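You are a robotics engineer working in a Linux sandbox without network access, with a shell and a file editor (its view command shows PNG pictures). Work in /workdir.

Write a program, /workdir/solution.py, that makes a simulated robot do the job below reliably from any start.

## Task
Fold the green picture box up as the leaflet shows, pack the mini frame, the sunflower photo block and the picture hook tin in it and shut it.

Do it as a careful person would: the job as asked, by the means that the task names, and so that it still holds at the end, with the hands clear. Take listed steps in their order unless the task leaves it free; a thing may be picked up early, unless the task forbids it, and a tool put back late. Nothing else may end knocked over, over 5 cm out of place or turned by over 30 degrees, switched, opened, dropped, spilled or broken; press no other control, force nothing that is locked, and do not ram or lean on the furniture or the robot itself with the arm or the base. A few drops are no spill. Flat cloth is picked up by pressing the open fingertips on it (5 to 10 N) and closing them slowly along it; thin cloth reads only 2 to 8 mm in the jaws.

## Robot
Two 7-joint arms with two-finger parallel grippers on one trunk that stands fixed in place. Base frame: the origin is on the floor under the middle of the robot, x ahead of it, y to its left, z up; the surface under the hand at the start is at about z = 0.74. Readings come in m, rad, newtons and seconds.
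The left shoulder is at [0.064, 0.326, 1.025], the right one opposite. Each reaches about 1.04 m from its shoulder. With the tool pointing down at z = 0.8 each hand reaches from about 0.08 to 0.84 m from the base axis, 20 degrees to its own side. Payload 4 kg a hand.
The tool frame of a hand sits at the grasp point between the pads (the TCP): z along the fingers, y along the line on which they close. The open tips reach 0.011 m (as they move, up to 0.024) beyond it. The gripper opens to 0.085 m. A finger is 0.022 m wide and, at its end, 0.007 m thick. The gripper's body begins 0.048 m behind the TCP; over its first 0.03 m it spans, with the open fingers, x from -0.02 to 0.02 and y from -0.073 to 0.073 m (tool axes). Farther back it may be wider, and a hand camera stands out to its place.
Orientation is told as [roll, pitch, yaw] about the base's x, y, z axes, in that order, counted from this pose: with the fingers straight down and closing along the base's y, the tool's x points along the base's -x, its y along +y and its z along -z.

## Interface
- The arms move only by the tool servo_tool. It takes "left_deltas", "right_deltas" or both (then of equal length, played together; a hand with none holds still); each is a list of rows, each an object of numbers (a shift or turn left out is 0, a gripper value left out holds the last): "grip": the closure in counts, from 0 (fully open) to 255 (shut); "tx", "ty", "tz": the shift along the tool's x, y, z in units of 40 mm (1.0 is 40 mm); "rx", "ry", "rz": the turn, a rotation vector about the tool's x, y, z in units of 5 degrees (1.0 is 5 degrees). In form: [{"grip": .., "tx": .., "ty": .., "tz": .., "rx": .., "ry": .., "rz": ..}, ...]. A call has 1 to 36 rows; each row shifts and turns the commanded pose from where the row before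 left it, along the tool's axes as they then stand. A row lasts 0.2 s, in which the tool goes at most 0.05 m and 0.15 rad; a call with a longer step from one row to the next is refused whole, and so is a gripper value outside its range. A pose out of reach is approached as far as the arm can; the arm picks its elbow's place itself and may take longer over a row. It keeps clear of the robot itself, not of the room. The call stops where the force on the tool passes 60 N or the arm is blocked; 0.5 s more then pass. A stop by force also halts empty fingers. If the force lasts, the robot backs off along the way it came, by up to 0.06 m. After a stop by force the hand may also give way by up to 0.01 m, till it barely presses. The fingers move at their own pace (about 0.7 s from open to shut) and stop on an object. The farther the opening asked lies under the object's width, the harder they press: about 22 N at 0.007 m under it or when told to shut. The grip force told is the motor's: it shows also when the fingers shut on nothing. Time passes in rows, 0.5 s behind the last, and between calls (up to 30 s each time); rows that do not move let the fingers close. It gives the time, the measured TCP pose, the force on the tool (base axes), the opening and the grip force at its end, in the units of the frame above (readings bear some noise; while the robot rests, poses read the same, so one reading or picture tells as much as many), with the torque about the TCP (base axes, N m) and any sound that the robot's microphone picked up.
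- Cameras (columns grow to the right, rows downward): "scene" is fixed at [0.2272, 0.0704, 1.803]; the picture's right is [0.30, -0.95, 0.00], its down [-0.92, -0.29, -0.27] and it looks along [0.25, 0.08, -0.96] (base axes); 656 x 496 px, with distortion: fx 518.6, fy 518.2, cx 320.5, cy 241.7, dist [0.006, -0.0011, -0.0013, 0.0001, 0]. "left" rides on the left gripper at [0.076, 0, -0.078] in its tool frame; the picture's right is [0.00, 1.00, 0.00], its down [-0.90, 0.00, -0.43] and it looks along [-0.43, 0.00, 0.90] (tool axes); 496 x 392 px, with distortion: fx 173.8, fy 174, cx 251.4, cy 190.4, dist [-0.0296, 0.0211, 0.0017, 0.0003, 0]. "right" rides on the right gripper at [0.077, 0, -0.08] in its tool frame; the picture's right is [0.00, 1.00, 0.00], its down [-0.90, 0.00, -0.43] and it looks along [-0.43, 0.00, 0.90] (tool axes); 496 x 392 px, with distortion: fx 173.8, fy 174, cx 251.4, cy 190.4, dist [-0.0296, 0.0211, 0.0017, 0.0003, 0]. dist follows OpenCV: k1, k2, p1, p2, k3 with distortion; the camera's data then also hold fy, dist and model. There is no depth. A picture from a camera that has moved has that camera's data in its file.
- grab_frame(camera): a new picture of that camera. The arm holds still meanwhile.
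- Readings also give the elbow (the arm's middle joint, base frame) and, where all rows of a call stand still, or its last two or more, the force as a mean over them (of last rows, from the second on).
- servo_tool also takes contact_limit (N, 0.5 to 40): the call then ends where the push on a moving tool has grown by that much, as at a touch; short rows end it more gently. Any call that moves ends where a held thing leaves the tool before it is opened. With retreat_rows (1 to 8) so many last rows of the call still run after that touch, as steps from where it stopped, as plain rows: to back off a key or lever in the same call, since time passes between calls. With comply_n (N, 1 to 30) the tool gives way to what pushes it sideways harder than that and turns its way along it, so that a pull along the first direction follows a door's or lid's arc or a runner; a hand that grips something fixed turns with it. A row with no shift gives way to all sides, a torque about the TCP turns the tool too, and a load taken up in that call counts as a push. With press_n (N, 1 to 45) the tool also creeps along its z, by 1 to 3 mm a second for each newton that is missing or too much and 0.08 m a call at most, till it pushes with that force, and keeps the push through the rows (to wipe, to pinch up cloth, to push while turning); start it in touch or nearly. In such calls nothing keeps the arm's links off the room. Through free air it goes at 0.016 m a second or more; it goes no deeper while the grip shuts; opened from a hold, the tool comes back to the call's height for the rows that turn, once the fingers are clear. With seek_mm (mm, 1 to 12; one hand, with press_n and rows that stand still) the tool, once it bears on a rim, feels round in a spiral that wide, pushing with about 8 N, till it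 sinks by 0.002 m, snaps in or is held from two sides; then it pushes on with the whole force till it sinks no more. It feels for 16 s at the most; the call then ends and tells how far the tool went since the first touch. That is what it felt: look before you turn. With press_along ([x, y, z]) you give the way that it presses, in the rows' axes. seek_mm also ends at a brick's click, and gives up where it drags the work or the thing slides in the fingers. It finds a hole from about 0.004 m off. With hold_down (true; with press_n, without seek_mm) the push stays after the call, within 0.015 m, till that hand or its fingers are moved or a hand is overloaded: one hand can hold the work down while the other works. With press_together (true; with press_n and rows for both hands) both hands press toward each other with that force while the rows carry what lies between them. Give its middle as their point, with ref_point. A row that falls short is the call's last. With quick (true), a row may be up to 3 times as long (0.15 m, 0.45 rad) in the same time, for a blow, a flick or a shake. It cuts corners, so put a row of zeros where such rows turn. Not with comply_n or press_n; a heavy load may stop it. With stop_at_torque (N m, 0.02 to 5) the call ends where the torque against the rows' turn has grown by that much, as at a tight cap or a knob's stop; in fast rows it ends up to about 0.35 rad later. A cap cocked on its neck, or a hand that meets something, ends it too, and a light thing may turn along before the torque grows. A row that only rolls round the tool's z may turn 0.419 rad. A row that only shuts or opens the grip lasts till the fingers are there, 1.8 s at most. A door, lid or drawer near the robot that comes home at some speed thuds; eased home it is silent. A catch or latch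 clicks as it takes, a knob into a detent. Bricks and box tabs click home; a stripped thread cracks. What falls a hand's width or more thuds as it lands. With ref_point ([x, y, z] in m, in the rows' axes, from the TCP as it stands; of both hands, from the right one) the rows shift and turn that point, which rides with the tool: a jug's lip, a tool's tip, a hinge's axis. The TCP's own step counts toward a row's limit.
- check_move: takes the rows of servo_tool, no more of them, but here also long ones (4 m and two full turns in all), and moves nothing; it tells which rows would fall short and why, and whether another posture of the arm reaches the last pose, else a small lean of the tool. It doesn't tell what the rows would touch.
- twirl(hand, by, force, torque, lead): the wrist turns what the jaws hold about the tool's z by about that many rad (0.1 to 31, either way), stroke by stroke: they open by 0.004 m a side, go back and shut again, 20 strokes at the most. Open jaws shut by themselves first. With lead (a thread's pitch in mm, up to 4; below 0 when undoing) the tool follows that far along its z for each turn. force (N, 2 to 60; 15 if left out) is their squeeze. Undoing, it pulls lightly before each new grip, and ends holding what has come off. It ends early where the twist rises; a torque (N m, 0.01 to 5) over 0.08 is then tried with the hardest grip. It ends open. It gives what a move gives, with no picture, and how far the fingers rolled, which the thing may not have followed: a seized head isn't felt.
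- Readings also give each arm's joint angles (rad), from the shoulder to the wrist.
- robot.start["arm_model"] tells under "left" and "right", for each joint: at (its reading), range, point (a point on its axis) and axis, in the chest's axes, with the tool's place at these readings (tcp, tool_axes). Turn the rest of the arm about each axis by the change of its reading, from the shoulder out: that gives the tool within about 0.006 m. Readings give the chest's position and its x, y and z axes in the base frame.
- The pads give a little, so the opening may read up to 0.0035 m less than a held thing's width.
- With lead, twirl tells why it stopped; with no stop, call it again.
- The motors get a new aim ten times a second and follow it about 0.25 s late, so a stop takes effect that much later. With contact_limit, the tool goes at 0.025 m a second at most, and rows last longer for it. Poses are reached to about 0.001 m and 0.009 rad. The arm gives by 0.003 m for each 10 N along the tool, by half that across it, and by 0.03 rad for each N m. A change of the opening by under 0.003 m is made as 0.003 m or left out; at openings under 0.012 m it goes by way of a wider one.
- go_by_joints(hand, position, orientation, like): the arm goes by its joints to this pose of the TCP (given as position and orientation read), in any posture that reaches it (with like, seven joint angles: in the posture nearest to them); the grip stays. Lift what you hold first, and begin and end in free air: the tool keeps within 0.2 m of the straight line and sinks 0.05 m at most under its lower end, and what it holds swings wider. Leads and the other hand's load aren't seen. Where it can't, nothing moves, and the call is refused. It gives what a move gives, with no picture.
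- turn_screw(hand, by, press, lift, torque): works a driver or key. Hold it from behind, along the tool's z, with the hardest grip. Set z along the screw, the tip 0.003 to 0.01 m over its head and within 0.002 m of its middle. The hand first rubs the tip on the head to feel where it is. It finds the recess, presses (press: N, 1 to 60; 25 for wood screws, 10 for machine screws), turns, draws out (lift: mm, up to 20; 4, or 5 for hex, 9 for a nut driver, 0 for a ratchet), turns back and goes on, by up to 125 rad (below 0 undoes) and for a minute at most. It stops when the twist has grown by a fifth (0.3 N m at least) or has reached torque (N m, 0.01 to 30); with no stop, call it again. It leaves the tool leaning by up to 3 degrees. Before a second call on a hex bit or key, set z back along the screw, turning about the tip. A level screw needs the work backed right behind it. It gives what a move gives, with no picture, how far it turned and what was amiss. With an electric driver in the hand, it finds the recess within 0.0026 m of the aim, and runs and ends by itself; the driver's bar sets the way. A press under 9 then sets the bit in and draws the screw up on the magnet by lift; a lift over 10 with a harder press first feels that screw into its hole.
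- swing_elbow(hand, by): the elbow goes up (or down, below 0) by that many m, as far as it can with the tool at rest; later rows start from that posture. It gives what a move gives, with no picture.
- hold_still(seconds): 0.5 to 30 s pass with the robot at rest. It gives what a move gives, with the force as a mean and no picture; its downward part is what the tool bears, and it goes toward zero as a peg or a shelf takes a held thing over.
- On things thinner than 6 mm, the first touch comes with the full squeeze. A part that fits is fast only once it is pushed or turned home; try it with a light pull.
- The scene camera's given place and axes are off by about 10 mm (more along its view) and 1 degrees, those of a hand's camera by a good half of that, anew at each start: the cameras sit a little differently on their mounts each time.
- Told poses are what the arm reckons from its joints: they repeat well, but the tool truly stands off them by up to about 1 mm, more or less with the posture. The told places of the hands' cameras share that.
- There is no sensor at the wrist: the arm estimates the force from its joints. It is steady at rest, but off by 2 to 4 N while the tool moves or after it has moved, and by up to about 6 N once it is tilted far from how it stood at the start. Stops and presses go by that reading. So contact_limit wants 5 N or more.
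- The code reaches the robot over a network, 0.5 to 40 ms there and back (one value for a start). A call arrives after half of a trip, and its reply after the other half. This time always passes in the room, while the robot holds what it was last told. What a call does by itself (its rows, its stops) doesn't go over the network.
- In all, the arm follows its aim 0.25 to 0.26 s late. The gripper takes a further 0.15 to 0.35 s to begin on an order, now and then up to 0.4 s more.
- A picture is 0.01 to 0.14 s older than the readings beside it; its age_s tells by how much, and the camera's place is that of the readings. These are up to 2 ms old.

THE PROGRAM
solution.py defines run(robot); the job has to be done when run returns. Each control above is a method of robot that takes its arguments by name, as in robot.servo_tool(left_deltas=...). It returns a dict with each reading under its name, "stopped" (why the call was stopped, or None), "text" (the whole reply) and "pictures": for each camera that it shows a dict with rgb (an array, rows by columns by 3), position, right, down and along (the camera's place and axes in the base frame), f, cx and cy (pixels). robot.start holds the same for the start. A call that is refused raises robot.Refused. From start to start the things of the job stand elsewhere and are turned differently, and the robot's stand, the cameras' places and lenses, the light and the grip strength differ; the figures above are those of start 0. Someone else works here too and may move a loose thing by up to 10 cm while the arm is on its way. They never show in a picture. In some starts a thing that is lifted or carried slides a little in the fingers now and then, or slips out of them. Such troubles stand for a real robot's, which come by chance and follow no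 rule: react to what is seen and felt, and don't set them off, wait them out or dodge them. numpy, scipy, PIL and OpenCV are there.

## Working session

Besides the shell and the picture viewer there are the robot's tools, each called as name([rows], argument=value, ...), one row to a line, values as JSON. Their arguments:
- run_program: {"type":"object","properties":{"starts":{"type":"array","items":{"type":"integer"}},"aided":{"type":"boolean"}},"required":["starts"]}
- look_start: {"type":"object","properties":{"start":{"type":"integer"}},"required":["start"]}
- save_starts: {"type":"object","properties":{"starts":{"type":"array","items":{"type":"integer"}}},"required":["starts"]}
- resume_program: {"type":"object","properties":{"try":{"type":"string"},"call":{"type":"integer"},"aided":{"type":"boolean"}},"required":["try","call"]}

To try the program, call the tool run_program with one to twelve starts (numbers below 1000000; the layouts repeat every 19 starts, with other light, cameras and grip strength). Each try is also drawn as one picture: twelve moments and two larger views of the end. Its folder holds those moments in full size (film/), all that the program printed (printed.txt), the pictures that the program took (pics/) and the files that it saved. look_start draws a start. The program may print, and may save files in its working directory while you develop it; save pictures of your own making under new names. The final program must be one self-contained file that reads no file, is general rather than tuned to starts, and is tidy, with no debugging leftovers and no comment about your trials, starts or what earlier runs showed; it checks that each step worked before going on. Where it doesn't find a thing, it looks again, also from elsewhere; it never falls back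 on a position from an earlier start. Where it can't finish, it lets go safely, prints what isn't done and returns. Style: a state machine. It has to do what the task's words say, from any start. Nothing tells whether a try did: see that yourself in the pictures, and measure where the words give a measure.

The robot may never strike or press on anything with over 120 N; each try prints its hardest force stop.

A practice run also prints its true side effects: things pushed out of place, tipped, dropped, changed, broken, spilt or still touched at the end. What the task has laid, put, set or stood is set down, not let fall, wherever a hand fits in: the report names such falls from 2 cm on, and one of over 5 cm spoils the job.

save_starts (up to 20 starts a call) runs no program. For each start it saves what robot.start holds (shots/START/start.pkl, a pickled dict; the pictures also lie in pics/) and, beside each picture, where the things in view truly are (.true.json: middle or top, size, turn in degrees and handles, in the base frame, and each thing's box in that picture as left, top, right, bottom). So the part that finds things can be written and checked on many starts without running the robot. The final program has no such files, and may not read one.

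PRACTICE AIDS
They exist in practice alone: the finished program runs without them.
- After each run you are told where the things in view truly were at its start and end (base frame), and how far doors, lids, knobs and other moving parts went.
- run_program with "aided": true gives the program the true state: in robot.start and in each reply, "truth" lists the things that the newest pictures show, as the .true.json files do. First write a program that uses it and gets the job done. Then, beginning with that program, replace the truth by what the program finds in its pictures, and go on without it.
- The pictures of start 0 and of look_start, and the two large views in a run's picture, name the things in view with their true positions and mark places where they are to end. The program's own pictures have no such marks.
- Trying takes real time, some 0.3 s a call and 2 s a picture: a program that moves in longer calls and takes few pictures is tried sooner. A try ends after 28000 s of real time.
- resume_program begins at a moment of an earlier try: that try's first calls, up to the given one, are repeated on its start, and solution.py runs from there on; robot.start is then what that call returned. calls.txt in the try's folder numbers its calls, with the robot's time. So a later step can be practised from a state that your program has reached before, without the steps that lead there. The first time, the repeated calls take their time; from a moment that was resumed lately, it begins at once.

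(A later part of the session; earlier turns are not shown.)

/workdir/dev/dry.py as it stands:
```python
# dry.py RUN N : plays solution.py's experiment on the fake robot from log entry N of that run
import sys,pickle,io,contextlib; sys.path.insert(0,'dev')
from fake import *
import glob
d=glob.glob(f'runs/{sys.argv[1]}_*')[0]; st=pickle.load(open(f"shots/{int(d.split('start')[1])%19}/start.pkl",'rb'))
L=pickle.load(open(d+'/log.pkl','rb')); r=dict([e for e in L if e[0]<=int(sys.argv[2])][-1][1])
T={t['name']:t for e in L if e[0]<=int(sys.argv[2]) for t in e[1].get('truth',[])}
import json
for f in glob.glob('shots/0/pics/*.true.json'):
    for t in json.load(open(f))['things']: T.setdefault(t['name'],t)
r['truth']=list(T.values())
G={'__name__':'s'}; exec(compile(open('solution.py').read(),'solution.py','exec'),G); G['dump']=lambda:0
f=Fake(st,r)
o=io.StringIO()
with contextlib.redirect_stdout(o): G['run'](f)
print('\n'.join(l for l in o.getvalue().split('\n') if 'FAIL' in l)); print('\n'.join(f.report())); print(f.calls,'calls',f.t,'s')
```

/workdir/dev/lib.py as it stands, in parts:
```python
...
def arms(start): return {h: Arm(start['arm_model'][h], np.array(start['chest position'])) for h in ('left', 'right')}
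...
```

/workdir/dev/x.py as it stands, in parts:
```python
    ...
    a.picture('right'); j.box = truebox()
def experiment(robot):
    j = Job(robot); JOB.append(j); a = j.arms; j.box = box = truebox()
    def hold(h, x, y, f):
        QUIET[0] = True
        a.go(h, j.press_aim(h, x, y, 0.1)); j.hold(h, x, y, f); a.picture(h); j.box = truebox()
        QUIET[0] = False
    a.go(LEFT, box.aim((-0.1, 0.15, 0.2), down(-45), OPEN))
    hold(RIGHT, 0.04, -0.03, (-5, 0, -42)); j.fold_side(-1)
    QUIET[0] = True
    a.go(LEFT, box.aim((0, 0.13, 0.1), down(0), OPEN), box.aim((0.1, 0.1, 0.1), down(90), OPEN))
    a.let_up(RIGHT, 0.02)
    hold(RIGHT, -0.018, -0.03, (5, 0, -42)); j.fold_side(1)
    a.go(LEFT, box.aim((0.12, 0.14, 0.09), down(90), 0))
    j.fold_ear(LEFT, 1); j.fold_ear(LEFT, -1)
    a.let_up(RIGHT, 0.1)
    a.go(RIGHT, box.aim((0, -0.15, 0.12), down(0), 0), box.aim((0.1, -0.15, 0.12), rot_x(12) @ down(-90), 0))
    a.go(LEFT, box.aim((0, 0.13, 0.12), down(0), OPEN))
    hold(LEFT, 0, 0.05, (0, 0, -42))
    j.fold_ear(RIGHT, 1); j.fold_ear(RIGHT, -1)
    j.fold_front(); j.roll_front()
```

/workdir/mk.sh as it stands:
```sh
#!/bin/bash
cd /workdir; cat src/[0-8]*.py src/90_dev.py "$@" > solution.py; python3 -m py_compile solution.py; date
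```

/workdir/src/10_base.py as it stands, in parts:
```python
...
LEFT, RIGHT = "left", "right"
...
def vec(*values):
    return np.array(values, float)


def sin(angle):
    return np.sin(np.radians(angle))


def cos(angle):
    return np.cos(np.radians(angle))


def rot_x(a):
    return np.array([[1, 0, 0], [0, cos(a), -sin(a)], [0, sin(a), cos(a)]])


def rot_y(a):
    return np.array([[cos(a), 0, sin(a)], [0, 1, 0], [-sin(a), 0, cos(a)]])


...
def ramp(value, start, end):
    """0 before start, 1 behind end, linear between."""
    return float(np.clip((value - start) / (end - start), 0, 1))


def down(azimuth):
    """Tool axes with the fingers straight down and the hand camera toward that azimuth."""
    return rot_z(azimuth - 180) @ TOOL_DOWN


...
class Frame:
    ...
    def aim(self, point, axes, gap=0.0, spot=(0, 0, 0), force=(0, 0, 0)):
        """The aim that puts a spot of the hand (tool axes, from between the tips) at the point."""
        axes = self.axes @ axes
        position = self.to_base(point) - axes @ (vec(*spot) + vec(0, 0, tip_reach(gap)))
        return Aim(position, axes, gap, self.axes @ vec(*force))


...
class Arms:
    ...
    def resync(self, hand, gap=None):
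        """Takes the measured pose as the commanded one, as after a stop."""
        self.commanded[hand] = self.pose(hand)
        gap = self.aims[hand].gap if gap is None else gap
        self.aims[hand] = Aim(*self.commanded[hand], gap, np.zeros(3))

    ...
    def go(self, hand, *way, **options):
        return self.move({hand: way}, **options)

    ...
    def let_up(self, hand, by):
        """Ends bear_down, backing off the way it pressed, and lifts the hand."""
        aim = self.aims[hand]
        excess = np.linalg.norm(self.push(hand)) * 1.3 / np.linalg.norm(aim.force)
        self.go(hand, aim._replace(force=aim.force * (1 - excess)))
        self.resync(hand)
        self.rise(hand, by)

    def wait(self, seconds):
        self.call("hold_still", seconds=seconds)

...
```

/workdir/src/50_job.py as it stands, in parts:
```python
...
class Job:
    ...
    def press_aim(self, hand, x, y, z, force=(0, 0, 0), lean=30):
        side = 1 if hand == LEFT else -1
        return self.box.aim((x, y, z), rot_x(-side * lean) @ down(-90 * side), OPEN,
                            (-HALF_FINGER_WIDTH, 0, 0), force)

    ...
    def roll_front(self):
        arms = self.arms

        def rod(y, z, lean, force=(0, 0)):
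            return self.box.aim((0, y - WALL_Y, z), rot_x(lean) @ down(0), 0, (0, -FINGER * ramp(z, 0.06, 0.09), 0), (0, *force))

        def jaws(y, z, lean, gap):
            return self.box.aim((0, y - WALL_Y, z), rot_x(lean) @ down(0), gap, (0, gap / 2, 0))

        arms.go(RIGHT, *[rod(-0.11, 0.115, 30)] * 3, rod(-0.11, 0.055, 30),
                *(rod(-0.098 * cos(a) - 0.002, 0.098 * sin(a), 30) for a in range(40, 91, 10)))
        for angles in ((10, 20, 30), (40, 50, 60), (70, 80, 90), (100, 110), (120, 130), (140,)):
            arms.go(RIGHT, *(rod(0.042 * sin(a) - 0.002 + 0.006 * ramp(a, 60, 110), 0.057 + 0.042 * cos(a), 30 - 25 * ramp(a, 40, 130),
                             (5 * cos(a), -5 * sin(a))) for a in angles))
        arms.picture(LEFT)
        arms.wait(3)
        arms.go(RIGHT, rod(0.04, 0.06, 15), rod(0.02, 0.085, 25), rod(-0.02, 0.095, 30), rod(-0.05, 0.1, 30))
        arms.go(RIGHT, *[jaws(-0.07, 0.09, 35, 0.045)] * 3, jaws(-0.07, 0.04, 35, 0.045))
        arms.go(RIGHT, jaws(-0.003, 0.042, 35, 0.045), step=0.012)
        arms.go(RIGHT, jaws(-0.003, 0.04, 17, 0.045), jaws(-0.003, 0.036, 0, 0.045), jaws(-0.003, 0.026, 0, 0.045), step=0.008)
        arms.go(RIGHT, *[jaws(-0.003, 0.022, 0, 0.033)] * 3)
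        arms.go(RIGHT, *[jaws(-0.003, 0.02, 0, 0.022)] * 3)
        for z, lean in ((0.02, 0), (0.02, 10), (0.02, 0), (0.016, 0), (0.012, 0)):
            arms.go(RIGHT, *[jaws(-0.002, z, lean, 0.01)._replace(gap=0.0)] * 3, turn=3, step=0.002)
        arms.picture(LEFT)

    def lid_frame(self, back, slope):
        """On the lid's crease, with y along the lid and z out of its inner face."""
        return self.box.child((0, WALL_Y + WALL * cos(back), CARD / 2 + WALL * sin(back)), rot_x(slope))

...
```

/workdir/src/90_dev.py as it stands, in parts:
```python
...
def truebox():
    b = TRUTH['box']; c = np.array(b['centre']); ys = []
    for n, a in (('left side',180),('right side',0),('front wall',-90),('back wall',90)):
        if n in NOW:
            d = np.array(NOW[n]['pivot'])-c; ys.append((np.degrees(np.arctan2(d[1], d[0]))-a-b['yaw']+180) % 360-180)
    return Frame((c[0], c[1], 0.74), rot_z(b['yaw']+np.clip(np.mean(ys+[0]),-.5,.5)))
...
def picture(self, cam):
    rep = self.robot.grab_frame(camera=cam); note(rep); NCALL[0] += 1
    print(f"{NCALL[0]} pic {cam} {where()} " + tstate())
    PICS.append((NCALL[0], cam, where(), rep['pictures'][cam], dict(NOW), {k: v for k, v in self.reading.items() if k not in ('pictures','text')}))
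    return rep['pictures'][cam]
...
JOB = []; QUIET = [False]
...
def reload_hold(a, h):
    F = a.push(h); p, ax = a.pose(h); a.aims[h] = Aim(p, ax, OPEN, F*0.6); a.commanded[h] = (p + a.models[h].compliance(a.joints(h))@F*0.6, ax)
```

```bash
cd /workdir && python3 - <<'E'
s=open('src/50_job.py').read()
a=s.index("        for angles in ((10, 20, 30), (40, 50, 60)"); b=s.index("        arms.picture(LEFT)\n        arms.wait(3)")
s=s[:a]+'''        for angles in ((10, 20, 30, 40, 50, 60), (70, 76), (80, 84), (88, 92), (96, 100), (105, 110), (120, 130), (140,)):
            arms.go(RIGHT, *(rod(0.042 * sin(a) + np.interp(a, (76, 84, 92, 110), (0, -0.011, -0.009, 0.004)), 0.057 + 0.042 * cos(a), 30 - 25 * ramp(a, 40, 130),
                             (5 * cos(a), -5 * sin(a))) for a in angles))
'''+s[b:]
open('src/50_job.py','w').write(s)
s=open('dev/x.py').read()
open('dev/x_first.py','w').write(s)
s=s[:s.index('def experiment')]+'''def experiment(robot):
    j = Job(robot); JOB.append(j); a = j.arms; j.box = box = truebox()
    j.roll_front()
'''
open('dev/x.py','w').write(s)
E
./mk.sh dev/x.py
```

```text
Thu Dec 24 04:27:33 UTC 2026
```

resume_program(try="046_start0", call=63, aided=true)

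```text
start 0: the program ran to its end; ended at 243 s after 23 calls; force stops 0; side effects: picture box is still touched; picture box front is still touched; picture box inner is still touched; picture: runs/047_start0/film.png
truly, at the start (base frame, m): green picture box middle [0.552, 0.218, 0.741], turned -10.0 degrees; mini frame middle [0.479, -0.131, 0.748], turned -62.0 degrees; green picture box inside top [0.553, 0.22, 0.743], turned -10.0 degrees; sunflower photo block middle [0.664, -0.159, 0.748], turned -14.0 degrees; picture hook tin middle [0.409, -0.04, 0.748], turned -66.0 degrees; green picture box left side middle [0.431, 0.24, 0.741], turned to 0.0 degrees (shut 90.0, open 0.0); green picture box left back ear middle [0.454, 0.366, 0.741], turned to 0.0 degrees (shut 90.0, open 0.0); green picture box back wall middle [0.575, 0.344, 0.741], turned to -0.0 degrees (shut 90.0, open 0.0); green picture box left front ear middle [0.408, 0.115, 0.741], turned to -0.0 degrees (shut 90.0, open 0.0); green picture box front wall middle [0.529, 0.092, 0.741], turned to -0.0 degrees (shut 90.0, open 0.0); green picture box wall top middle [0.524, 0.062, 0.741], turned to -0.0 degrees (shut 90.0, open 0.0); green picture box right side middle [0.673, 0.196, 0.741], turned to 0.0 degrees (shut 90.0, open 0.0); green picture box left lid wing middle [0.487, 0.489, 0.741], turned to 0.0 degrees (shut 90.0, open 0.0); green picture box inner wall middle [0.518, 0.033, 0.741], turned to 0.0 degrees (shut 90.0, open 0.0); green picture box right back ear middle [0.696, 0.321, 0.741], turned to 0.0 degrees (shut 90.0, open 0.0); green picture box lid middle [0.598, 0.465, 0.741], turned to 0.0 degrees (shut 90.0, open 0.0)
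truly, at the end (base frame, m): green picture box middle [0.55, 0.217, 0.741], turned -10.0 degrees; mini frame middle [0.479, -0.131, 0.748], turned -62.0 degrees; green picture box inside top [0.551, 0.219, 0.743], turned -10.0 degrees; sunflower photo block middle [0.664, -0.159, 0.748], turned -14.0 degrees; picture hook tin middle [0.409, -0.04, 0.748], turned -66.0 degrees; green picture box wall top middle [0.533, 0.121, 0.796], turned to 60.4 degrees (shut 90.0, open 0.0); green picture box inner wall middle [0.534, 0.124, 0.772], turned to 119.1 degrees (shut 90.0, open 0.0); green picture box front wall middle [0.532, 0.118, 0.768], turned to 90.5 degrees (shut 90.0, open 0.0); green picture box left front ear middle [0.466, 0.133, 0.769], turned to 90.0 degrees (shut 90.0, open 0.0); green picture box right front ear middle [0.6, 0.109, 0.769], turned to 90.0 degrees (shut 90.0, open 0.0); green picture box back wall middle [0.573, 0.344, 0.741], turned to 0.3 degrees (shut 90.0, open 0.0); green picture box left back ear middle [0.501, 0.329, 0.769], turned to 83.7 degrees (shut 90.0, open 0.0); green picture box right back ear middle [0.635, 0.305, 0.769], turned to 84.6 degrees (shut 90.0, open 0.0); green picture box left side middle [0.454, 0.235, 0.768], turned to 87.9 degrees (shut 90.0, open 0.0); green picture box right side middle [0.646, 0.2, 0.768], turned to 87.9 degrees (shut 90.0, open 0.0); green picture box lid middle [0.595, 0.465, 0.742], turned to -0.3 degrees (shut 90.0, open 0.0)
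truly, parts that move: green picture box left side turns from 90 (shut) to 0 (open) degrees: 0 at the start, 0 to 144.3 on the way, 87.9 at the end; green picture box left back ear turns from 90 (shut) to 0 (open) degrees: 0 at the start, -22.2 to 143.3 on the way, 83.7 at the end; green picture box back wall turns from 90 (shut) to 0 (open) degrees: -0 at the start, -0 to 0.3 on the way, 0.3 at the end; green picture box left front ear turns from 90 (shut) to 0 (open) degrees: -0 at the start, -22.3 to 147 on the way, 90 at the end; green picture box front wall turns from 90 (shut) to 0 (open) degrees: -0 at the start, -0 to 93 on the way, 90.5 at the end; green picture box wall top turns from 90 (shut) to 0 (open) degrees: -0 at the start, -0 to 64.8 on the way, 60.4 at the end; green picture box right side turns from 90 (shut) to 0 (open) degrees: 0 at the start, 0 to 141.8 on the way, 87.9 at the end; green picture box left lid wing turns from 90 (shut) to 0 (open) degrees: 0 at the start, 0 to 0 on the way, 0 at the end
1 212s roll_front:411 box=0.550,0.217,0.741,-10,0 Ls=80 Rs=80 LF=89 RF=89 LB=84 RB=85 fw=86 wt=5 iw=4 |r -0.1,-109.4,94.6 F-1,2,-1 g0.0
2 214s roll_front:414 LF=107 RF=107 fw=93 wt=41 iw=14 |r -1.1,-68.3,77.4 F-3,1,-4 g0.0
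3 215s roll_front:414 wt=53 iw=15 |r -0.9,-63.5,69.0 F-2,4,-6 g0.0
4 216s roll_front:414 Ls=82 Rs=82 LF=105 RF=105 fw=90 wt=61 |r -1.1,-67.3,65.7 F-2,-3,-8 g0.0
5 217s roll_front:414 Ls=83 Rs=83 LF=109 RF=109 fw=92 wt=64 |r -1.1,-64.8,62.1 F-2,-2,-11 g0.0
6 218s roll_front:414 wt=59 iw=29 |r -1.1,-64.2,58.8 F2,6,-16 g0.0
7 219s roll_front:414 wt=54 iw=39 |r 0.6,-60.2,56.4 F2,9,-23 g0.0
8 220s roll_front:414 Ls=84 Rs=84 LF=106 RF=106 wt=40 iw=60 |r 0.7,-61.5,53.1 F3,4,-33 g0.0
9 220s roll_front:414 LF=104 RF=104 wt=34 iw=70 |r 0.6,-62.6,51.5 F4,0,-36 g0.0
10 pic left roll_front:416 
11 224s wait:297 Ls=88 Rs=88 LF=89 RF=89 fw=88 wt=65 iw=89
12 226s roll_front:418 Ls=86 Rs=84 LF=86 RF=85 fw=52 wt=34 iw=47 |r -0.3,-157.8,96.3 F-2,-1,1 g0.0
13 228s roll_front:419  |r 0.2,-152.8,54.5 F-1,-0,0 g44.9
14 230s roll_front:420 LF=89 RF=89 fw=85 |r -0.4,-87.2,56.3 F-3,2,-0 g45.2
15 232s roll_front:421 LF=93 RF=93 fw=91 wt=45 iw=81 |r 0.4,-80.3,30.8 F-2,-1,-4 g45.2
16 233s roll_front:422 Rs=85 LF=89 RF=89 fw=88 wt=47 iw=94 |r -0.2,-86.8,25.9 F-1,-1,-4 g35.1
17 234s roll_front:423 iw=104 |r -0.2,-91.0,25.5 F-0,-3,-5 g25.7
18 236s roll_front:425 Ls=88 Rs=88 fw=90 wt=59 iw=120 |r -0.1,-98.3,23.7 F-1,1,-5 g9.4
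19 238s roll_front:425 wt=53 iw=119 |r -0.2,-96.3,24.0 F-2,-7,0 g13.7
20 240s roll_front:425 wt=60 |r -0.4,-98.5,23.5 F0,2,-6 g9.4
21 241s roll_front:425  |r -0.4,-98.4,23.5 F1,4,-10 g9.4
22 243s roll_front:425  |r -0.3,-98.4,23.4 F3,5,-15 g9.4
23 pic left roll_front:426
```

```bash
cd /workdir && python3 - <<'E'
s=open('src/50_job.py').read()
a=s.index("        for angles in ((10, 20, 30, 40, 50, 60)"); b=s.index("    def lid_frame")
s=s[:a]+'''        def over(a, back=0, force=5):
            return rod(0.042 * sin(a) - back, 0.057 + 0.042 * cos(a), 30 - 25 * ramp(a, 40, 130), (force * cos(a), -force * sin(a)))

        for angles in ((10, 20, 30, 40, 50, 60), (70, 80), (85, 90)):
            arms.go(RIGHT, *(over(a, 0.002 - 0.006 * ramp(a, 60, 90)) for a in angles))
        arms.wait(3)
        arms.go(RIGHT, over(70, 0, 0), over(60, 0.008, 0), step=0.005)
        for angles in ((70, 80), (90,), (100,), (110,), (120,), (130,), (140,), (150,)):
            arms.go(RIGHT, *(over(a, np.interp(a, (100, 130), (0.012, -0.008)), 2) for a in angles), step=0.005)
        arms.picture(LEFT)
        arms.wait(3)
        arms.go(RIGHT, rod(0.04, 0.06, 15), rod(0.02, 0.085, 25), rod(-0.02, 0.095, 30), rod(-0.05, 0.1, 30))
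        arms.go(RIGHT, *[jaws(-0.07, 0.09, 35, 0.045)] * 3, jaws(-0.07, 0.04, 35, 0.045))
        arms.go(RIGHT, jaws(-0.003, 0.042, 35, 0.045), step=0.012)
        arms.go(RIGHT, jaws(-0.003, 0.04, 17, 0.045), jaws(-0.003, 0.036, 0, 0.045), jaws(-0.003, 0.026, 0, 0.045), step=0.008)
        arms.go(RIGHT, *[jaws(-0.003, 0.022, 0, 0.033)] * 3)
        arms.go(RIGHT, *[jaws(-0.003, 0.02, 0, 0.022)] * 3)
        arms.go(RIGHT, *[jaws(-0.002, 0.02, 0, 0.01)._replace(gap=0.0)] * 3, turn=3, step=0.002)
        for force in (10, 18, 26, 34):
            arms.go(RIGHT, *[arms.aims[RIGHT]._replace(force=vec(0, 0, -force))] * 3)
        arms.picture(LEFT)

'''+s[b:]
open('src/50_job.py','w').write(s)
E
./mk.sh dev/x.py
```

```text
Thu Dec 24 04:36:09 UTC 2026
```

resume_program(try="046_start0", call=63, aided=true)

```text
start 0: the program ran to its end; ended at 250 s after 28 calls; force stops 0; side effects: picture box is still touched; picture box front is still touched; picture box inner is still touched; picture: runs/048_start0/film.png
truly, at the start (base frame, m): green picture box middle [0.552, 0.218, 0.741], turned -10.0 degrees; mini frame middle [0.479, -0.131, 0.748], turned -62.0 degrees; green picture box inside top [0.553, 0.22, 0.743], turned -10.0 degrees; sunflower photo block middle [0.664, -0.159, 0.748], turned -14.0 degrees; picture hook tin middle [0.409, -0.04, 0.748], turned -66.0 degrees; green picture box left side middle [0.431, 0.24, 0.741], turned to 0.0 degrees (shut 90.0, open 0.0); green picture box left back ear middle [0.454, 0.366, 0.741], turned to 0.0 degrees (shut 90.0, open 0.0); green picture box back wall middle [0.575, 0.344, 0.741], turned to -0.0 degrees (shut 90.0, open 0.0); green picture box left front ear middle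 [0.408, 0.115, 0.741], turned to -0.0 degrees (shut 90.0, open 0.0); green picture box front wall middle [0.529, 0.092, 0.741], turned to -0.0 degrees (shut 90.0, open 0.0); green picture box wall top middle [0.524, 0.062, 0.741], turned to -0.0 degrees (shut 90.0, open 0.0); green picture box right side middle [0.673, 0.196, 0.741], turned to 0.0 degrees (shut 90.0, open 0.0); green picture box left lid wing middle [0.487, 0.489, 0.741], turned to 0.0 degrees (shut 90.0, open 0.0); green picture box inner wall middle [0.518, 0.033, 0.741], turned to 0.0 degrees (shut 90.0, open 0.0); green picture box right back ear middle [0.696, 0.321, 0.741], turned to 0.0 degrees (shut 90.0, open 0.0); green picture box lid middle [0.598, 0.465, 0.741], turned to 0.0 degrees (shut 90.0, open 0.0)
truly, at the end (base frame, m): green picture box middle [0.55, 0.217, 0.741], turned -10.0 degrees; mini frame middle [0.479, -0.131, 0.748], turned -62.0 degrees; green picture box inside top [0.551, 0.219, 0.743], turned -10.0 degrees; sunflower photo block middle [0.664, -0.159, 0.748], turned -14.0 degrees; picture hook tin middle [0.409, -0.04, 0.748], turned -66.0 degrees; green picture box inner wall middle [0.533, 0.124, 0.771], turned to 117.6 degrees (shut 90.0, open 0.0); green picture box front wall middle [0.532, 0.117, 0.768], turned to 90.3 degrees (shut 90.0, open 0.0); green picture box wall top middle [0.533, 0.121, 0.796], turned to 62.0 degrees (shut 90.0, open 0.0); green picture box left front ear middle [0.466, 0.133, 0.769], turned to 89.9 degrees (shut 90.0, open 0.0); green picture box right front ear middle [0.6, 0.109, 0.769], turned to 89.9 degrees (shut 90.0, open 0.0); green picture box back wall middle [0.573, 0.344, 0.742], turned to 0.2 degrees (shut 90.0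, open 0.0); green picture box left back ear middle [0.501, 0.329, 0.769], turned to 83.7 degrees (shut 90.0, open 0.0); green picture box right back ear middle [0.635, 0.305, 0.769], turned to 84.6 degrees (shut 90.0, open 0.0); green picture box left side middle [0.454, 0.235, 0.768], turned to 88.0 degrees (shut 90.0, open 0.0); green picture box right side middle [0.646, 0.2, 0.768], turned to 88.0 degrees (shut 90.0, open 0.0); green picture box lid middle [0.595, 0.465, 0.742], turned to -0.3 degrees (shut 90.0, open 0.0)
truly, parts that move: green picture box left side turns from 90 (shut) to 0 (open) degrees: 0 at the start, 0 to 88 on the way, 88 at the end; green picture box left back ear turns from 90 (shut) to 0 (open) degrees: 0 at the start, 0 to 83.8 on the way, 83.7 at the end; green picture box back wall turns from 90 (shut) to 0 (open) degrees: -0 at the start, -0 to 0.2 on the way, 0.2 at the end; green picture box left front ear turns from 90 (shut) to 0 (open) degrees: -0 at the start, -0 to 111.2 on the way, 89.9 at the end; green picture box front wall turns from 90 (shut) to 0 (open) degrees: -0 at the start, -0 to 93.4 on the way, 90.3 at the end; green picture box wall top turns from 90 (shut) to 0 (open) degrees: -0 at the start, -0 to 62 on the way, 62 at the end; green picture box right side turns from 90 (shut) to 0 (open) degrees: 0 at the start, 0 to 88 on the way, 88 at the end; green picture box left lid wing turns from 90 (shut) to 0 (open) degrees: 0 at the start, 0 to 0 on the way, 0 at the end
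1 212s roll_front:411 box=0.550,0.217,0.741,-10,0 Ls=80 Rs=80 LF=89 RF=89 LB=84 RB=85 fw=86 iw=4 |r -0.3,-109.3,94.8 F-2,2,-1 g0.0
2 214s roll_front:417 LF=108 RF=108 fw=93 iw=13 |r -1.0,-70.9,77.0 F-2,2,-4 g0.0
3 215s roll_front:417 LF=110 RF=110 iw=17 |r -0.6,-62.3,67.1 F-0,7,-8 g0.0
4 216s roll_front:417 iw=32 |r 0.2,-59.6,63.0 F1,9,-14 g0.0
5 219s wait:297 Ls=82 Rs=82 iw=34
6 221s roll_front:419 LF=88 RF=88 fw=82 iw=25 |r -0.1,-77.1,77.3 F-2,-1,-2 g0.0
7 223s roll_front:421 fw=84 iw=29 |r -0.3,-72.8,66.0 F-2,-0,-4 g0.0
8 224s roll_front:421 LF=90 RF=90 fw=85 iw=36 |r -0.1,-70.6,60.8 F-1,-1,-8 g0.0
9 224s roll_front:421 Ls=84 Rs=84 fw=86 iw=48 |r -0.4,-69.7,55.8 F-1,-2,-9 g0.0
10 225s roll_front:421 Ls=86 Rs=86 LF=95 RF=95 fw=91 iw=57 |r -0.4,-67.2,46.6 F-2,-1,-7 g0.0
11 226s roll_front:421 iw=65 |r 0.2,-63.2,40.1 F-0,-1,-8 g0.0
12 227s roll_front:421 LF=93 RF=93 iw=71 |r 0.2,-61.3,32.9 F-1,-1,-6 g0.0
13 228s roll_front:421 Ls=87 Rs=87 LF=89 RF=89 fw=88 iw=81 |r -0.1,-65.6,26.9 F-0,-2,-6 g0.0
14 229s roll_front:421 iw=90 |r -0.0,-69.6,23.5 F-1,-5,-4 g0.0
15 pic left roll_front:422 
16 233s wait:297 iw=93
17 235s roll_front:424 Ls=86 Rs=84 LF=86 RF=85 fw=52 iw=52 |r 0.7,-157.3,97.0 F-2,-1,0 g0.0
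18 236s roll_front:425  |r 0.3,-152.5,52.5 F-2,0,0 g44.9
19 238s roll_front:426 LF=89 RF=89 fw=85 |r -0.1,-87.0,55.0 F-3,2,0 g45.2
20 240s roll_front:427 LF=93 RF=93 fw=91 iw=83 |r 0.2,-80.3,30.4 F-2,1,-5 g45.6
21 241s roll_front:428 LF=89 RF=89 fw=88 iw=95 |r -0.1,-86.6,26.4 F0,0,-4 g35.5
22 242s roll_front:429 Rs=86 iw=105 |r -0.1,-90.8,26.0 F0,0,-8 g26.1
23 245s roll_front:430 Ls=88 Rs=88 fw=90 iw=121 |r -0.2,-98.3,22.8 F0,1,-4 g9.4
24 246s roll_front:432 iw=119 |r -0.1,-98.3,22.7 F-2,-1,-12 g9.4
25 247s roll_front:432  |r -0.3,-98.6,21.7 F-3,-4,-17 g9.4
26 249s roll_front:432 iw=118 |r -1.1,-98.5,17.5 F-4,-7,-19 g9.4
27 250s roll_front:432  |r -1.1,-98.5,17.4 F-6,-11,-24 g9.7
28 pic left roll_front:433
```

```bash
cd /workdir && python3 - <<'E'
s=open('dev/x.py').read()
s=s[:s.index('def experiment')]+'''def experiment(robot):
    j = Job(robot); JOB.append(j); a = j.arms; j.box = box = truebox(); reload_hold(a, LEFT); a.resync(RIGHT, 0.0)
    a.let_up(LEFT, 0.03)
    def at(x, y, z, f=0, lean=28): return box.aim((x, y, z), rot_x(-15) @ rot_y(-lean) @ down(-90), 0, (0, 0, 0), (0, 0, -f))
    a.go(LEFT, j.press_aim(LEFT, 0, 0.04, 0.09), at(-0.07, -0.02, 0.1), at(-0.07, -0.098, 0.08), at(-0.07, -0.098, 0.066))
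    for f in (0, 8, 16, 24, 32):
        a.go(LEFT, *[at(-0.07, -0.098, 0.06, f)] * 2)
    a.picture(LEFT)
    a.go(LEFT, at(-0.07, -0.098, 0.08))
    a.go(RIGHT, *[a.aims[RIGHT]._replace(gap=0.03)] * 3)
    a.wait(5); a.picture(LEFT)
'''
open('dev/x.py','w').write(s)
E
./mk.sh dev/x.py; python3 dev/dry.py 048 23
```

```text
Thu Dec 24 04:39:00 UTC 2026

 l j4:0.10 arms0.000
 r arms0.000
13 calls 18.400000000000002 s
```

resume_program(try="048_start0", call=86, aided=true)

```text
start 0: the program ran to its end; ended at 264 s after 13 calls; force stops 0; side effects: picture box front is still touched; picture box inner is still touched; picture: runs/049_start0/film.png
truly, at the start (base frame, m): green picture box middle [0.552, 0.218, 0.741], turned -10.0 degrees; mini frame middle [0.479, -0.131, 0.748], turned -62.0 degrees; green picture box inside top [0.553, 0.22, 0.743], turned -10.0 degrees; sunflower photo block middle [0.664, -0.159, 0.748], turned -14.0 degrees; picture hook tin middle [0.409, -0.04, 0.748], turned -66.0 degrees; green picture box left side middle [0.431, 0.24, 0.741], turned to 0.0 degrees (shut 90.0, open 0.0); green picture box left back ear middle [0.454, 0.366, 0.741], turned to 0.0 degrees (shut 90.0, open 0.0); green picture box back wall middle [0.575, 0.344, 0.741], turned to -0.0 degrees (shut 90.0, open 0.0); green picture box left front ear middle [0.408, 0.115, 0.741], turned to -0.0 degrees (shut 90.0, open 0.0); green picture box front wall middle [0.529, 0.092, 0.741], turned to -0.0 degrees (shut 90.0, open 0.0); green picture box wall top middle [0.524, 0.062, 0.741], turned to -0.0 degrees (shut 90.0, open 0.0); green picture box right side middle [0.673, 0.196, 0.741], turned to 0.0 degrees (shut 90.0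, open 0.0); green picture box left lid wing middle [0.487, 0.489, 0.741], turned to 0.0 degrees (shut 90.0, open 0.0); green picture box inner wall middle [0.518, 0.033, 0.741], turned to 0.0 degrees (shut 90.0, open 0.0); green picture box right back ear middle [0.696, 0.321, 0.741], turned to 0.0 degrees (shut 90.0, open 0.0); green picture box lid middle [0.598, 0.465, 0.741], turned to 0.0 degrees (shut 90.0, open 0.0)
truly, at the end (base frame, m): green picture box middle [0.549, 0.208, 0.741], turned -10.0 degrees; mini frame middle [0.479, -0.131, 0.748], turned -62.0 degrees; green picture box inside top [0.549, 0.21, 0.743], turned -10.0 degrees; sunflower photo block middle [0.664, -0.159, 0.748], turned -14.0 degrees; picture hook tin middle [0.409, -0.04, 0.748], turned -66.0 degrees; green picture box inner wall middle [0.534, 0.125, 0.777], turned to 98.3 degrees (shut 90.0, open 0.0); green picture box wall top middle [0.531, 0.109, 0.797], turned to 51.0 degrees (shut 90.0, open 0.0); green picture box front wall middle [0.531, 0.107, 0.768], turned to 87.7 degrees (shut 90.0, open 0.0); green picture box left front ear middle [0.464, 0.123, 0.769], turned to 89.4 degrees (shut 90.0, open 0.0); green picture box right front ear middle [0.598, 0.099, 0.769], turned to 89.4 degrees (shut 90.0, open 0.0); green picture box left side middle [0.453, 0.225, 0.768], turned to 87.9 degrees (shut 90.0, open 0.0); green picture box right side middle [0.645, 0.191, 0.768], turned to 87.9 degrees (shut 90.0, open 0.0); green picture box left back ear middle [0.499, 0.32, 0.769], turned to 83.5 degrees (shut 90.0, open 0.0); green picture box right back ear middle [0.633, 0.296, 0.769], turned to 84.5 degrees (shut 90.0, open 0.0); green picture box back wall middle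 [0.571, 0.334, 0.741], turned to 0.0 degrees (shut 90.0, open 0.0); green picture box leaflet middle [0.857, 0.22, 0.873], turned -99.0 degrees
truly, parts that move: green picture box left side turns from 90 (shut) to 0 (open) degrees: 0 at the start, 0 to 88.2 on the way, 87.9 at the end; green picture box left back ear turns from 90 (shut) to 0 (open) degrees: 0 at the start, 0 to 83.8 on the way, 83.5 at the end; green picture box back wall turns from 90 (shut) to 0 (open) degrees: -0 at the start, -0 to 0.2 on the way, 0 at the end; green picture box left front ear turns from 90 (shut) to 0 (open) degrees: -0 at the start, -0 to 111.2 on the way, 89.4 at the end; green picture box front wall turns from 90 (shut) to 0 (open) degrees: -0 at the start, -0 to 93.4 on the way, 87.7 at the end; green picture box wall top turns from 90 (shut) to 0 (open) degrees: -0 at the start, -0 to 66.7 on the way, 51 at the end; green picture box right side turns from 90 (shut) to 0 (open) degrees: 0 at the start, 0 to 88.2 on the way, 87.9 at the end; green picture box left lid wing turns from 90 (shut) to 0 (open) degrees: 0 at the start, 0 to 0 on the way, 0 at the end
1 247s let_up:292 box=0.550,0.218,0.741,-10,0 Ls=88 Rs=88 LF=90 RF=90 LB=84 RB=85 fw=90 iw=120 |l 1.6,39.2,7.3 F3,-5,-8 g86.2
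2 248s let_up:294 box=0.551,0.218,0.741,-10,0  |l 1.3,36.2,33.9 F2,-1,-0 g84.6
3 250s experiment:636  |l -68.8,-102.4,62.8 F2,0,-1 g0.0
4 251s experiment:638  |l -68.5,-102.5,61.3 F4,1,-10 g0.0
5 252s experiment:638  |l -68.5,-102.5,61.1 F2,-0,-13 g0.0
6 253s experiment:638 iw=119 |l -68.8,-102.5,61.0 F-0,2,-18 g0.0
7 254s experiment:638 iw=117 |l -68.8,-102.5,60.7 F-2,2,-22 g0.0
8 255s experiment:638 box=0.551,0.218,0.742,-10,0 iw=114 |l -69.1,-102.4,60.3 F-4,4,-25 g0.0
9 pic left experiment:639 wt=66
10 256s experiment:640 box=0.551,0.218,0.741,-10,0  |l -70.0,-101.3,77.3 F1,0,-1 g0.0
11 259s experiment:641 box=0.549,0.208,0.741,-10,0 fw=88 wt=51 iw=98 |r -0.6,-89.8,21.3 F-1,-1,-1 g31.2
12 264s wait:297 
13 pic left experiment:642
```

```bash
cd /workdir && python3 - <<'E'
s=open('dev/x.py').read()
s=s[:s.index('    for f in (0, 8')]+'''    a.go(LEFT, *[at(-0.07, -0.098, 0.06, 16)] * 2)
    for g in (0.013, 0.0, 0.016, 0.0, 0.02, 0.011, 0.0):
        a.go(RIGHT, *[a.aims[RIGHT]._replace(gap=g)] * 4)
    a.picture(LEFT)
    a.go(LEFT, at(-0.07, -0.098, 0.08))
    a.go(RIGHT, *[a.aims[RIGHT]._replace(gap=0.03)] * 3)
    a.wait(5); a.picture(LEFT)
'''
open('dev/x.py','w').write(s)
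E
./mk.sh dev/x.py; grep -l click runs/*/printed.txt; tail -32 runs/027_start0/printed.txt
```

```text
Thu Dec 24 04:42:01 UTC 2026
runs/025_start0/printed.txt
19 282s raise_lid:447  |l 1.0,33.1,270.0 F1,-1,-2 g84.6
20 285s wait:297 
21 288s raise_lid:449  |l 2.4,300.6,138.8 F1,1,-1 g84.6
22 289s raise_lid:450  |l 2.3,299.9,250.1 F1,0,0 g85.0
23 pic left experiment:546 RB=70
24 294s fold_wing:468  |l 86.0,213.7,178.4 F3,-0,0 g84.6
25 295s fold_wing:470  |l 82.5,211.5,186.5 F0,-1,1 g84.6
26 296s fold_wing:470  |l 68.9,208.0,195.3 F1,-0,0 g84.6
27 297s fold_wing:470  |l 52.6,197.9,197.5 F3,-0,-2 g84.6
28 298s fold_wing:470  |l 37.7,193.4,197.5 F0,-1,-0 g84.6
29 299s fold_wing:470  |l 32.1,194.4,195.9 F1,1,-0 g84.6
30 299s fold_wing:470  |l 25.9,195.0,193.9 F1,-1,-3 g84.6
31 300s fold_wing:470  |l 23.2,195.3,192.3 F3,1,-2 g84.6
32 pic right fold_wing:471 
33 309s wait:297 
34 310s fold_wing:473  |l 67.0,204.7,195.2 F1,-1,-2 g84.6
35 312s fold_wing:474  |l 67.1,205.3,276.3 F2,0,-1 g84.6
36 317s fold_wing:468 box=0.539,0.131,0.741,-5,0  |l -82.3,216.2,178.2 F2,-1,-1 g84.6
37 318s fold_wing:470  |l -78.2,212.8,185.8 F1,0,-0 g84.6
38 320s fold_wing:470  |l -64.9,209.6,194.8 F0,-1,-0 g84.6
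39 321s fold_wing:470  |l -48.4,198.8,197.9 F2,1,-1 g84.6
40 322s fold_wing:470  |l -34.2,194.6,197.0 F0,0,-0 g84.6
41 322s fold_wing:470  |l -28.4,194.5,195.2 F2,-0,-0 g84.6
42 323s fold_wing:470  |l -22.8,195.3,194.0 F2,-1,-2 g84.6
43 324s fold_wing:470  |l -18.6,196.3,191.6 F2,-1,-2 g84.6
44 pic right fold_wing:471 
45 332s wait:297 
46 334s fold_wing:473  |l -63.2,207.3,195.8 F0,-1,0 g84.6
47 335s fold_wing:474  |l -63.2,206.6,275.7 F1,-0,-1 g84.6
48 pic left experiment:549 
49 pic right experiment:549 
50 pic scene experiment:549 
```

resume_program(try="048_start0", call=86, aided=true)

```text
start 0: the program ran to its end; ended at 272 s after 16 calls; force stops 0; side effects: none; picture: runs/050_start0/film.png
truly, at the start (base frame, m): green picture box middle [0.552, 0.218, 0.741], turned -10.0 degrees; mini frame middle [0.479, -0.131, 0.748], turned -62.0 degrees; green picture box inside top [0.553, 0.22, 0.743], turned -10.0 degrees; sunflower photo block middle [0.664, -0.159, 0.748], turned -14.0 degrees; picture hook tin middle [0.409, -0.04, 0.748], turned -66.0 degrees; green picture box left side middle [0.431, 0.24, 0.741], turned to 0.0 degrees (shut 90.0, open 0.0); green picture box left back ear middle [0.454, 0.366, 0.741], turned to 0.0 degrees (shut 90.0, open 0.0); green picture box back wall middle [0.575, 0.344, 0.741], turned to -0.0 degrees (shut 90.0, open 0.0); green picture box left front ear middle [0.408, 0.115, 0.741], turned to -0.0 degrees (shut 90.0, open 0.0); green picture box front wall middle [0.529, 0.092, 0.741], turned to -0.0 degrees (shut 90.0, open 0.0); green picture box wall top middle [0.524, 0.062, 0.741], turned to -0.0 degrees (shut 90.0, open 0.0); green picture box right side middle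 [0.673, 0.196, 0.741], turned to 0.0 degrees (shut 90.0, open 0.0); green picture box left lid wing middle [0.487, 0.489, 0.741], turned to 0.0 degrees (shut 90.0, open 0.0); green picture box inner wall middle [0.518, 0.033, 0.741], turned to 0.0 degrees (shut 90.0, open 0.0); green picture box right back ear middle [0.696, 0.321, 0.741], turned to 0.0 degrees (shut 90.0, open 0.0); green picture box lid middle [0.598, 0.465, 0.741], turned to 0.0 degrees (shut 90.0, open 0.0)
truly, at the end (base frame, m): green picture box middle [0.551, 0.217, 0.742], turned -10.0 degrees; mini frame middle [0.479, -0.131, 0.748], turned -62.0 degrees; green picture box inside top [0.551, 0.219, 0.743], turned -10.0 degrees; sunflower photo block middle [0.664, -0.159, 0.748], turned -14.0 degrees; picture hook tin middle [0.409, -0.04, 0.748], turned -66.0 degrees; green picture box wall top middle [0.533, 0.12, 0.795], turned to 79.6 degrees (shut 90.0, open 0.0); green picture box inner wall middle [0.534, 0.124, 0.77], turned to 99.5 degrees (shut 90.0, open 0.0); green picture box front wall middle [0.532, 0.117, 0.768], turned to 89.6 degrees (shut 90.0, open 0.0); green picture box right front ear middle [0.6, 0.108, 0.769], turned to 89.6 degrees (shut 90.0, open 0.0); green picture box left side middle [0.455, 0.234, 0.768], turned to 88.8 degrees (shut 90.0, open 0.0); green picture box right side middle [0.646, 0.2, 0.768], turned to 88.8 degrees (shut 90.0, open 0.0); green picture box left back ear middle [0.502, 0.329, 0.769], turned to 83.7 degrees (shut 90.0, open 0.0); green picture box right back ear middle [0.635, 0.304, 0.769], turned to 84.6 degrees (shut 90.0, open 0.0); green picture box back wall middle [0.574, 0.343, 0.742], turned to -0.1 degrees (shut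 90.0, open 0.0); green picture box leaflet middle [0.857, 0.22, 0.873], turned -99.0 degrees; green picture box lid middle [0.595, 0.464, 0.741], turned to 0.1 degrees (shut 90.0, open 0.0)
truly, parts that move: green picture box left side turns from 90 (shut) to 0 (open) degrees: 0 at the start, 0 to 88.8 on the way, 88.8 at the end; green picture box left back ear turns from 90 (shut) to 0 (open) degrees: 0 at the start, 0 to 83.7 on the way, 83.7 at the end; green picture box back wall turns from 90 (shut) to 0 (open) degrees: -0 at the start, -0.3 to 0.2 on the way, -0.1 at the end; green picture box left front ear turns from 90 (shut) to 0 (open) degrees: -0 at the start, -0 to 90 on the way, 89.6 at the end; green picture box front wall turns from 90 (shut) to 0 (open) degrees: -0 at the start, -0 to 90.5 on the way, 89.6 at the end; green picture box wall top turns from 90 (shut) to 0 (open) degrees: -0 at the start, -0 to 81 on the way, 79.6 at the end; green picture box right side turns from 90 (shut) to 0 (open) degrees: 0 at the start, 0 to 88.8 on the way, 88.8 at the end; green picture box left lid wing turns from 90 (shut) to 0 (open) degrees: 0 at the start, 0 to 0 on the way, 0 at the end
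1 247s let_up:292 box=0.550,0.218,0.741,-10,0 Ls=88 Rs=88 LF=90 RF=90 LB=84 RB=85 fw=90 wt=60 iw=120 |l 1.6,39.2,7.3 F3,-5,-8 g86.2
2 248s let_up:294 box=0.551,0.218,0.741,-10,0  |l 1.3,36.2,33.9 F2,-1,-0 g84.6
3 250s experiment:636  |l -69.3,-102.2,63.2 F1,-1,-1 g0.0
4 252s experiment:637 box=0.551,0.218,0.742,-10,0  |l -69.4,-101.7,60.6 F-0,1,-17 g0.0
5 253s experiment:639 wt=70 iw=106 |r -0.8,-99.1,19.8 F1,-2,-1 g14.0
6 256s experiment:639 box=0.552,0.217,0.742,-11,0 wt=71 iw=109 |r -0.9,-99.1,19.6 F0,-2,-1 g9.7
7 258s experiment:639 box=0.551,0.217,0.742,-11,0 wt=76 iw=103 |r -0.1,-99.2,20.9 F-1,0,0 g16.4
8 259s experiment:639 wt=78 |r -0.4,-99.0,20.7 F-1,-0,0 g9.7
9 261s experiment:639 wt=80 iw=99 |r 0.5,-99.2,21.0 F0,-0,-1 g19.5
   >> heard: click, click  
10 262s experiment:639 fw=90 |r 0.3,-99.0,20.9 F-0,-1,-0 g10.9
11 264s experiment:639  |r 0.4,-99.0,20.9 F-0,-0,-0 g9.7
12 pic left experiment:640 
13 265s experiment:641 box=0.551,0.217,0.742,-10,0  |l -69.3,-100.6,76.3 F1,1,-0 g0.0
14 267s experiment:642  |r -0.4,-99.0,21.7 F0,0,-0 g30.4
15 272s wait:297 
16 pic left experiment:643
```

```bash
cd /workdir && python3 - <<'E'
s=open('dev/x.py').read()
s=s[:s.index('    a.go(LEFT, *[at(-0.07, -0.098, 0.06, 16)]')]+'''    a.go(LEFT, *[at(-0.07, -0.098, 0.06, 25)] * 2)
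    a.go(RIGHT, *[a.aims[RIGHT]._replace(gap=0.014)] * 4)
    a.go(LEFT, *[at(-0.07, -0.098, 0.057, 42)] * 2)
    a.go(RIGHT, *[a.aims[RIGHT]._replace(gap=0.02)] * 4)
    a.wait(6)
    a.picture(LEFT)
    a.go(LEFT, at(-0.07, -0.098, 0.08))
    a.wait(5); a.picture(LEFT)
'''
open('dev/x.py','w').write(s)
E
./mk.sh dev/x.py; cat runs/025_start0/printed.txt
```

```text
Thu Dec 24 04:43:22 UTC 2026
1 242s experiment:489 box=0.551,0.203,0.742,-10,0 Ls=88 Rs=88 LB=73 RB=70 fw=90 wt=72 iw=108 |r -114.7,-55.7,83.7 F-0,1,1 g59.3
2 243s experiment:491 box=0.553,0.203,0.742,-10,1 Ls=88 Rs=88 LB=73 RB=70 fw=90 wt=74 iw=106 |l 47.5,-99.0,9.3 F1,-1,-6 g10.1
3 245s experiment:491 box=0.553,0.204,0.743,-10,1 Ls=89 Rs=89 LB=73 RB=70 fw=90 wt=77 iw=103 |l 48.0,-99.8,10.1 F1,-0,-5 g12.9
4 246s experiment:491 box=0.554,0.206,0.743,-10,1 Ls=89 Rs=89 LB=73 RB=70 fw=90 wt=80 iw=101 |l 47.3,-101.4,9.4 F2,2,-6 g15.2
   >> heard: click, click  
5 248s experiment:491 box=0.553,0.204,0.743,-10,1 Ls=89 Rs=89 LB=73 RB=70 fw=90 wt=80 iw=101 |l 47.5,-99.4,8.8 F4,-3,-2 g11.7
6 249s experiment:491 box=0.553,0.202,0.743,-10,0 Ls=89 Rs=89 LB=73 RB=70 fw=90 wt=80 iw=101 |l 47.3,-98.8,8.0 F2,0,0 g9.4
7 pic right experiment:492 box=0.553,0.202,0.743,-10,0 Ls=89 Rs=89 LB=73 RB=70 fw=90 wt=80 iw=101
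8 250s experiment:493 box=0.554,0.202,0.741,-11,0 Ls=89 Rs=89 LB=73 RB=70 fw=90 wt=80 iw=100 |l 47.6,-98.3,8.2 F2,-1,1 g14.4
9 252s experiment:494 box=0.554,0.202,0.741,-11,0 Ls=89 Rs=89 LB=73 RB=70 fw=90 wt=80 iw=100 |l 47.6,-98.5,9.4 F2,-0,2 g22.2
10 pic left experiment:495 box=0.554,0.202,0.741,-11,0 Ls=89 Rs=89 RF=90 LB=73 RB=70 fw=90 wt=80 iw=100
11 pic right experiment:495 box=0.554,0.202,0.741,-11,0 Ls=89 Rs=89 RF=90 LB=73 RB=70 fw=90 wt=80 iw=100
```

resume_program(try="048_start0", call=86, aided=true)

```text
start 0: the program ran to its end; ended at 271 s after 12 calls; force stops 0; side effects: picture box front is still touched; picture box inner is still touched; picture: runs/051_start0/film.png
truly, at the start (base frame, m): green picture box middle [0.552, 0.218, 0.741], turned -10.0 degrees; mini frame middle [0.479, -0.131, 0.748], turned -62.0 degrees; green picture box inside top [0.553, 0.22, 0.743], turned -10.0 degrees; sunflower photo block middle [0.664, -0.159, 0.748], turned -14.0 degrees; picture hook tin middle [0.409, -0.04, 0.748], turned -66.0 degrees; green picture box left side middle [0.431, 0.24, 0.741], turned to 0.0 degrees (shut 90.0, open 0.0); green picture box left back ear middle [0.454, 0.366, 0.741], turned to 0.0 degrees (shut 90.0, open 0.0); green picture box back wall middle [0.575, 0.344, 0.741], turned to -0.0 degrees (shut 90.0, open 0.0); green picture box left front ear middle [0.408, 0.115, 0.741], turned to -0.0 degrees (shut 90.0, open 0.0); green picture box front wall middle [0.529, 0.092, 0.741], turned to -0.0 degrees (shut 90.0, open 0.0); green picture box wall top middle [0.524, 0.062, 0.741], turned to -0.0 degrees (shut 90.0, open 0.0); green picture box right side middle [0.673, 0.196, 0.741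], turned to 0.0 degrees (shut 90.0, open 0.0); green picture box left lid wing middle [0.487, 0.489, 0.741], turned to 0.0 degrees (shut 90.0, open 0.0); green picture box inner wall middle [0.518, 0.033, 0.741], turned to 0.0 degrees (shut 90.0, open 0.0); green picture box right back ear middle [0.696, 0.321, 0.741], turned to 0.0 degrees (shut 90.0, open 0.0); green picture box lid middle [0.598, 0.465, 0.741], turned to 0.0 degrees (shut 90.0, open 0.0)
truly, at the end (base frame, m): green picture box middle [0.55, 0.213, 0.741], turned -11.0 degrees; mini frame middle [0.479, -0.131, 0.748], turned -62.0 degrees; green picture box inside top [0.55, 0.215, 0.743], turned -11.0 degrees; sunflower photo block middle [0.664, -0.159, 0.748], turned -14.0 degrees; picture hook tin middle [0.409, -0.04, 0.748], turned -66.0 degrees; green picture box wall top middle [0.53, 0.116, 0.796], turned to 62.9 degrees (shut 90.0, open 0.0); green picture box inner wall middle [0.532, 0.126, 0.773], turned to 100.0 degrees (shut 90.0, open 0.0); green picture box front wall middle [0.53, 0.113, 0.768], turned to 88.8 degrees (shut 90.0, open 0.0); green picture box right front ear middle [0.597, 0.103, 0.769], turned to 89.5 degrees (shut 90.0, open 0.0); green picture box left front ear middle [0.464, 0.13, 0.769], turned to 89.5 degrees (shut 90.0, open 0.0); green picture box left side middle [0.454, 0.232, 0.768], turned to 87.9 degrees (shut 90.0, open 0.0); green picture box right side middle [0.645, 0.194, 0.768], turned to 87.9 degrees (shut 90.0, open 0.0); green picture box right back ear middle [0.637, 0.299, 0.769], turned to 84.6 degrees (shut 90.0, open 0.0); green picture box left back ear middle [0.503, 0.326, 0.769], turned to 83.7 degrees (shut 90.0, open 0.0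); green picture box back wall middle [0.575, 0.339, 0.741], turned to 0.0 degrees (shut 90.0, open 0.0); green picture box leaflet middle [0.857, 0.22, 0.873], turned -99.0 degrees
truly, parts that move: green picture box left side turns from 90 (shut) to 0 (open) degrees: 0 at the start, 0 to 88.3 on the way, 87.9 at the end; green picture box left back ear turns from 90 (shut) to 0 (open) degrees: 0 at the start, 0 to 83.7 on the way, 83.7 at the end; green picture box back wall turns from 90 (shut) to 0 (open) degrees: -0 at the start, -0 to 0.2 on the way, 0 at the end; green picture box left front ear turns from 90 (shut) to 0 (open) degrees: -0 at the start, -0 to 90 on the way, 89.5 at the end; green picture box front wall turns from 90 (shut) to 0 (open) degrees: -0 at the start, -0 to 90.5 on the way, 88.8 at the end; green picture box wall top turns from 90 (shut) to 0 (open) degrees: -0 at the start, -0 to 69.7 on the way, 62.9 at the end; green picture box right side turns from 90 (shut) to 0 (open) degrees: 0 at the start, 0 to 88.3 on the way, 87.9 at the end; green picture box left lid wing turns from 90 (shut) to 0 (open) degrees: 0 at the start, 0 to 0 on the way, 0 at the end
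1 247s let_up:292 box=0.550,0.218,0.741,-10,0 Ls=88 Rs=88 LF=90 RF=90 LB=84 RB=85 fw=90 wt=60 iw=120 |l 1.6,39.2,7.3 F3,-5,-8 g86.2
2 248s let_up:294 box=0.551,0.218,0.741,-10,0  |l 1.3,36.1,33.8 F2,-1,1 g84.6
3 250s experiment:636  |l -68.7,-102.3,63.3 F1,0,-1 g0.0
4 252s experiment:637 wt=62 iw=117 |l -69.9,-102.0,60.5 F-1,1,-24 g0.0
5 254s experiment:638 box=0.551,0.218,0.742,-10,0 wt=69 iw=107 |r -0.3,-99.2,19.6 F-0,-2,1 g14.8
6 255s experiment:639  |l -70.4,-101.8,59.8 F-3,1,-42 g0.0
7 257s experiment:640  |r -0.5,-99.5,20.1 F-2,-0,-0 g19.9
8 263s wait:297 box=0.550,0.218,0.742,-10,0 
9 pic left experiment:642 
10 265s experiment:643 box=0.550,0.213,0.741,-11,0 fw=89 wt=63 iw=100 |l -67.3,-98.0,76.9 F2,0,-2 g0.0
11 270s wait:297 
12 pic left experiment:644
```

```bash
cd /workdir && python3 - <<'E'
s=open('dev/x.py').read()
s=s[:s.index('    a.go(LEFT, *[at(-0.07, -0.098, 0.06, 25)]')]+'''    for i in range(2):
        a.go(LEFT, *[at(-0.07, -0.098, 0.057, 42)] * 2)
        a.wait(2)
        a.go(RIGHT, *[a.aims[RIGHT]._replace(gap=0.014)] * 4)
        a.wait(2)
        a.go(LEFT, *[at(-0.07, -0.098, 0.057, 15)] * 2)
        a.go(RIGHT, *[a.aims[RIGHT]._replace(gap=0.0)] * 4)
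    a.picture(LEFT)
    a.go(LEFT, at(-0.07, -0.098, 0.08))
    a.go(RIGHT, *[a.aims[RIGHT]._replace(gap=0.03)] * 4)
    a.wait(5); a.picture(LEFT)
'''
open('dev/x.py','w').write(s)
E
./mk.sh dev/x.py
```

```text
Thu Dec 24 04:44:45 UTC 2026
```

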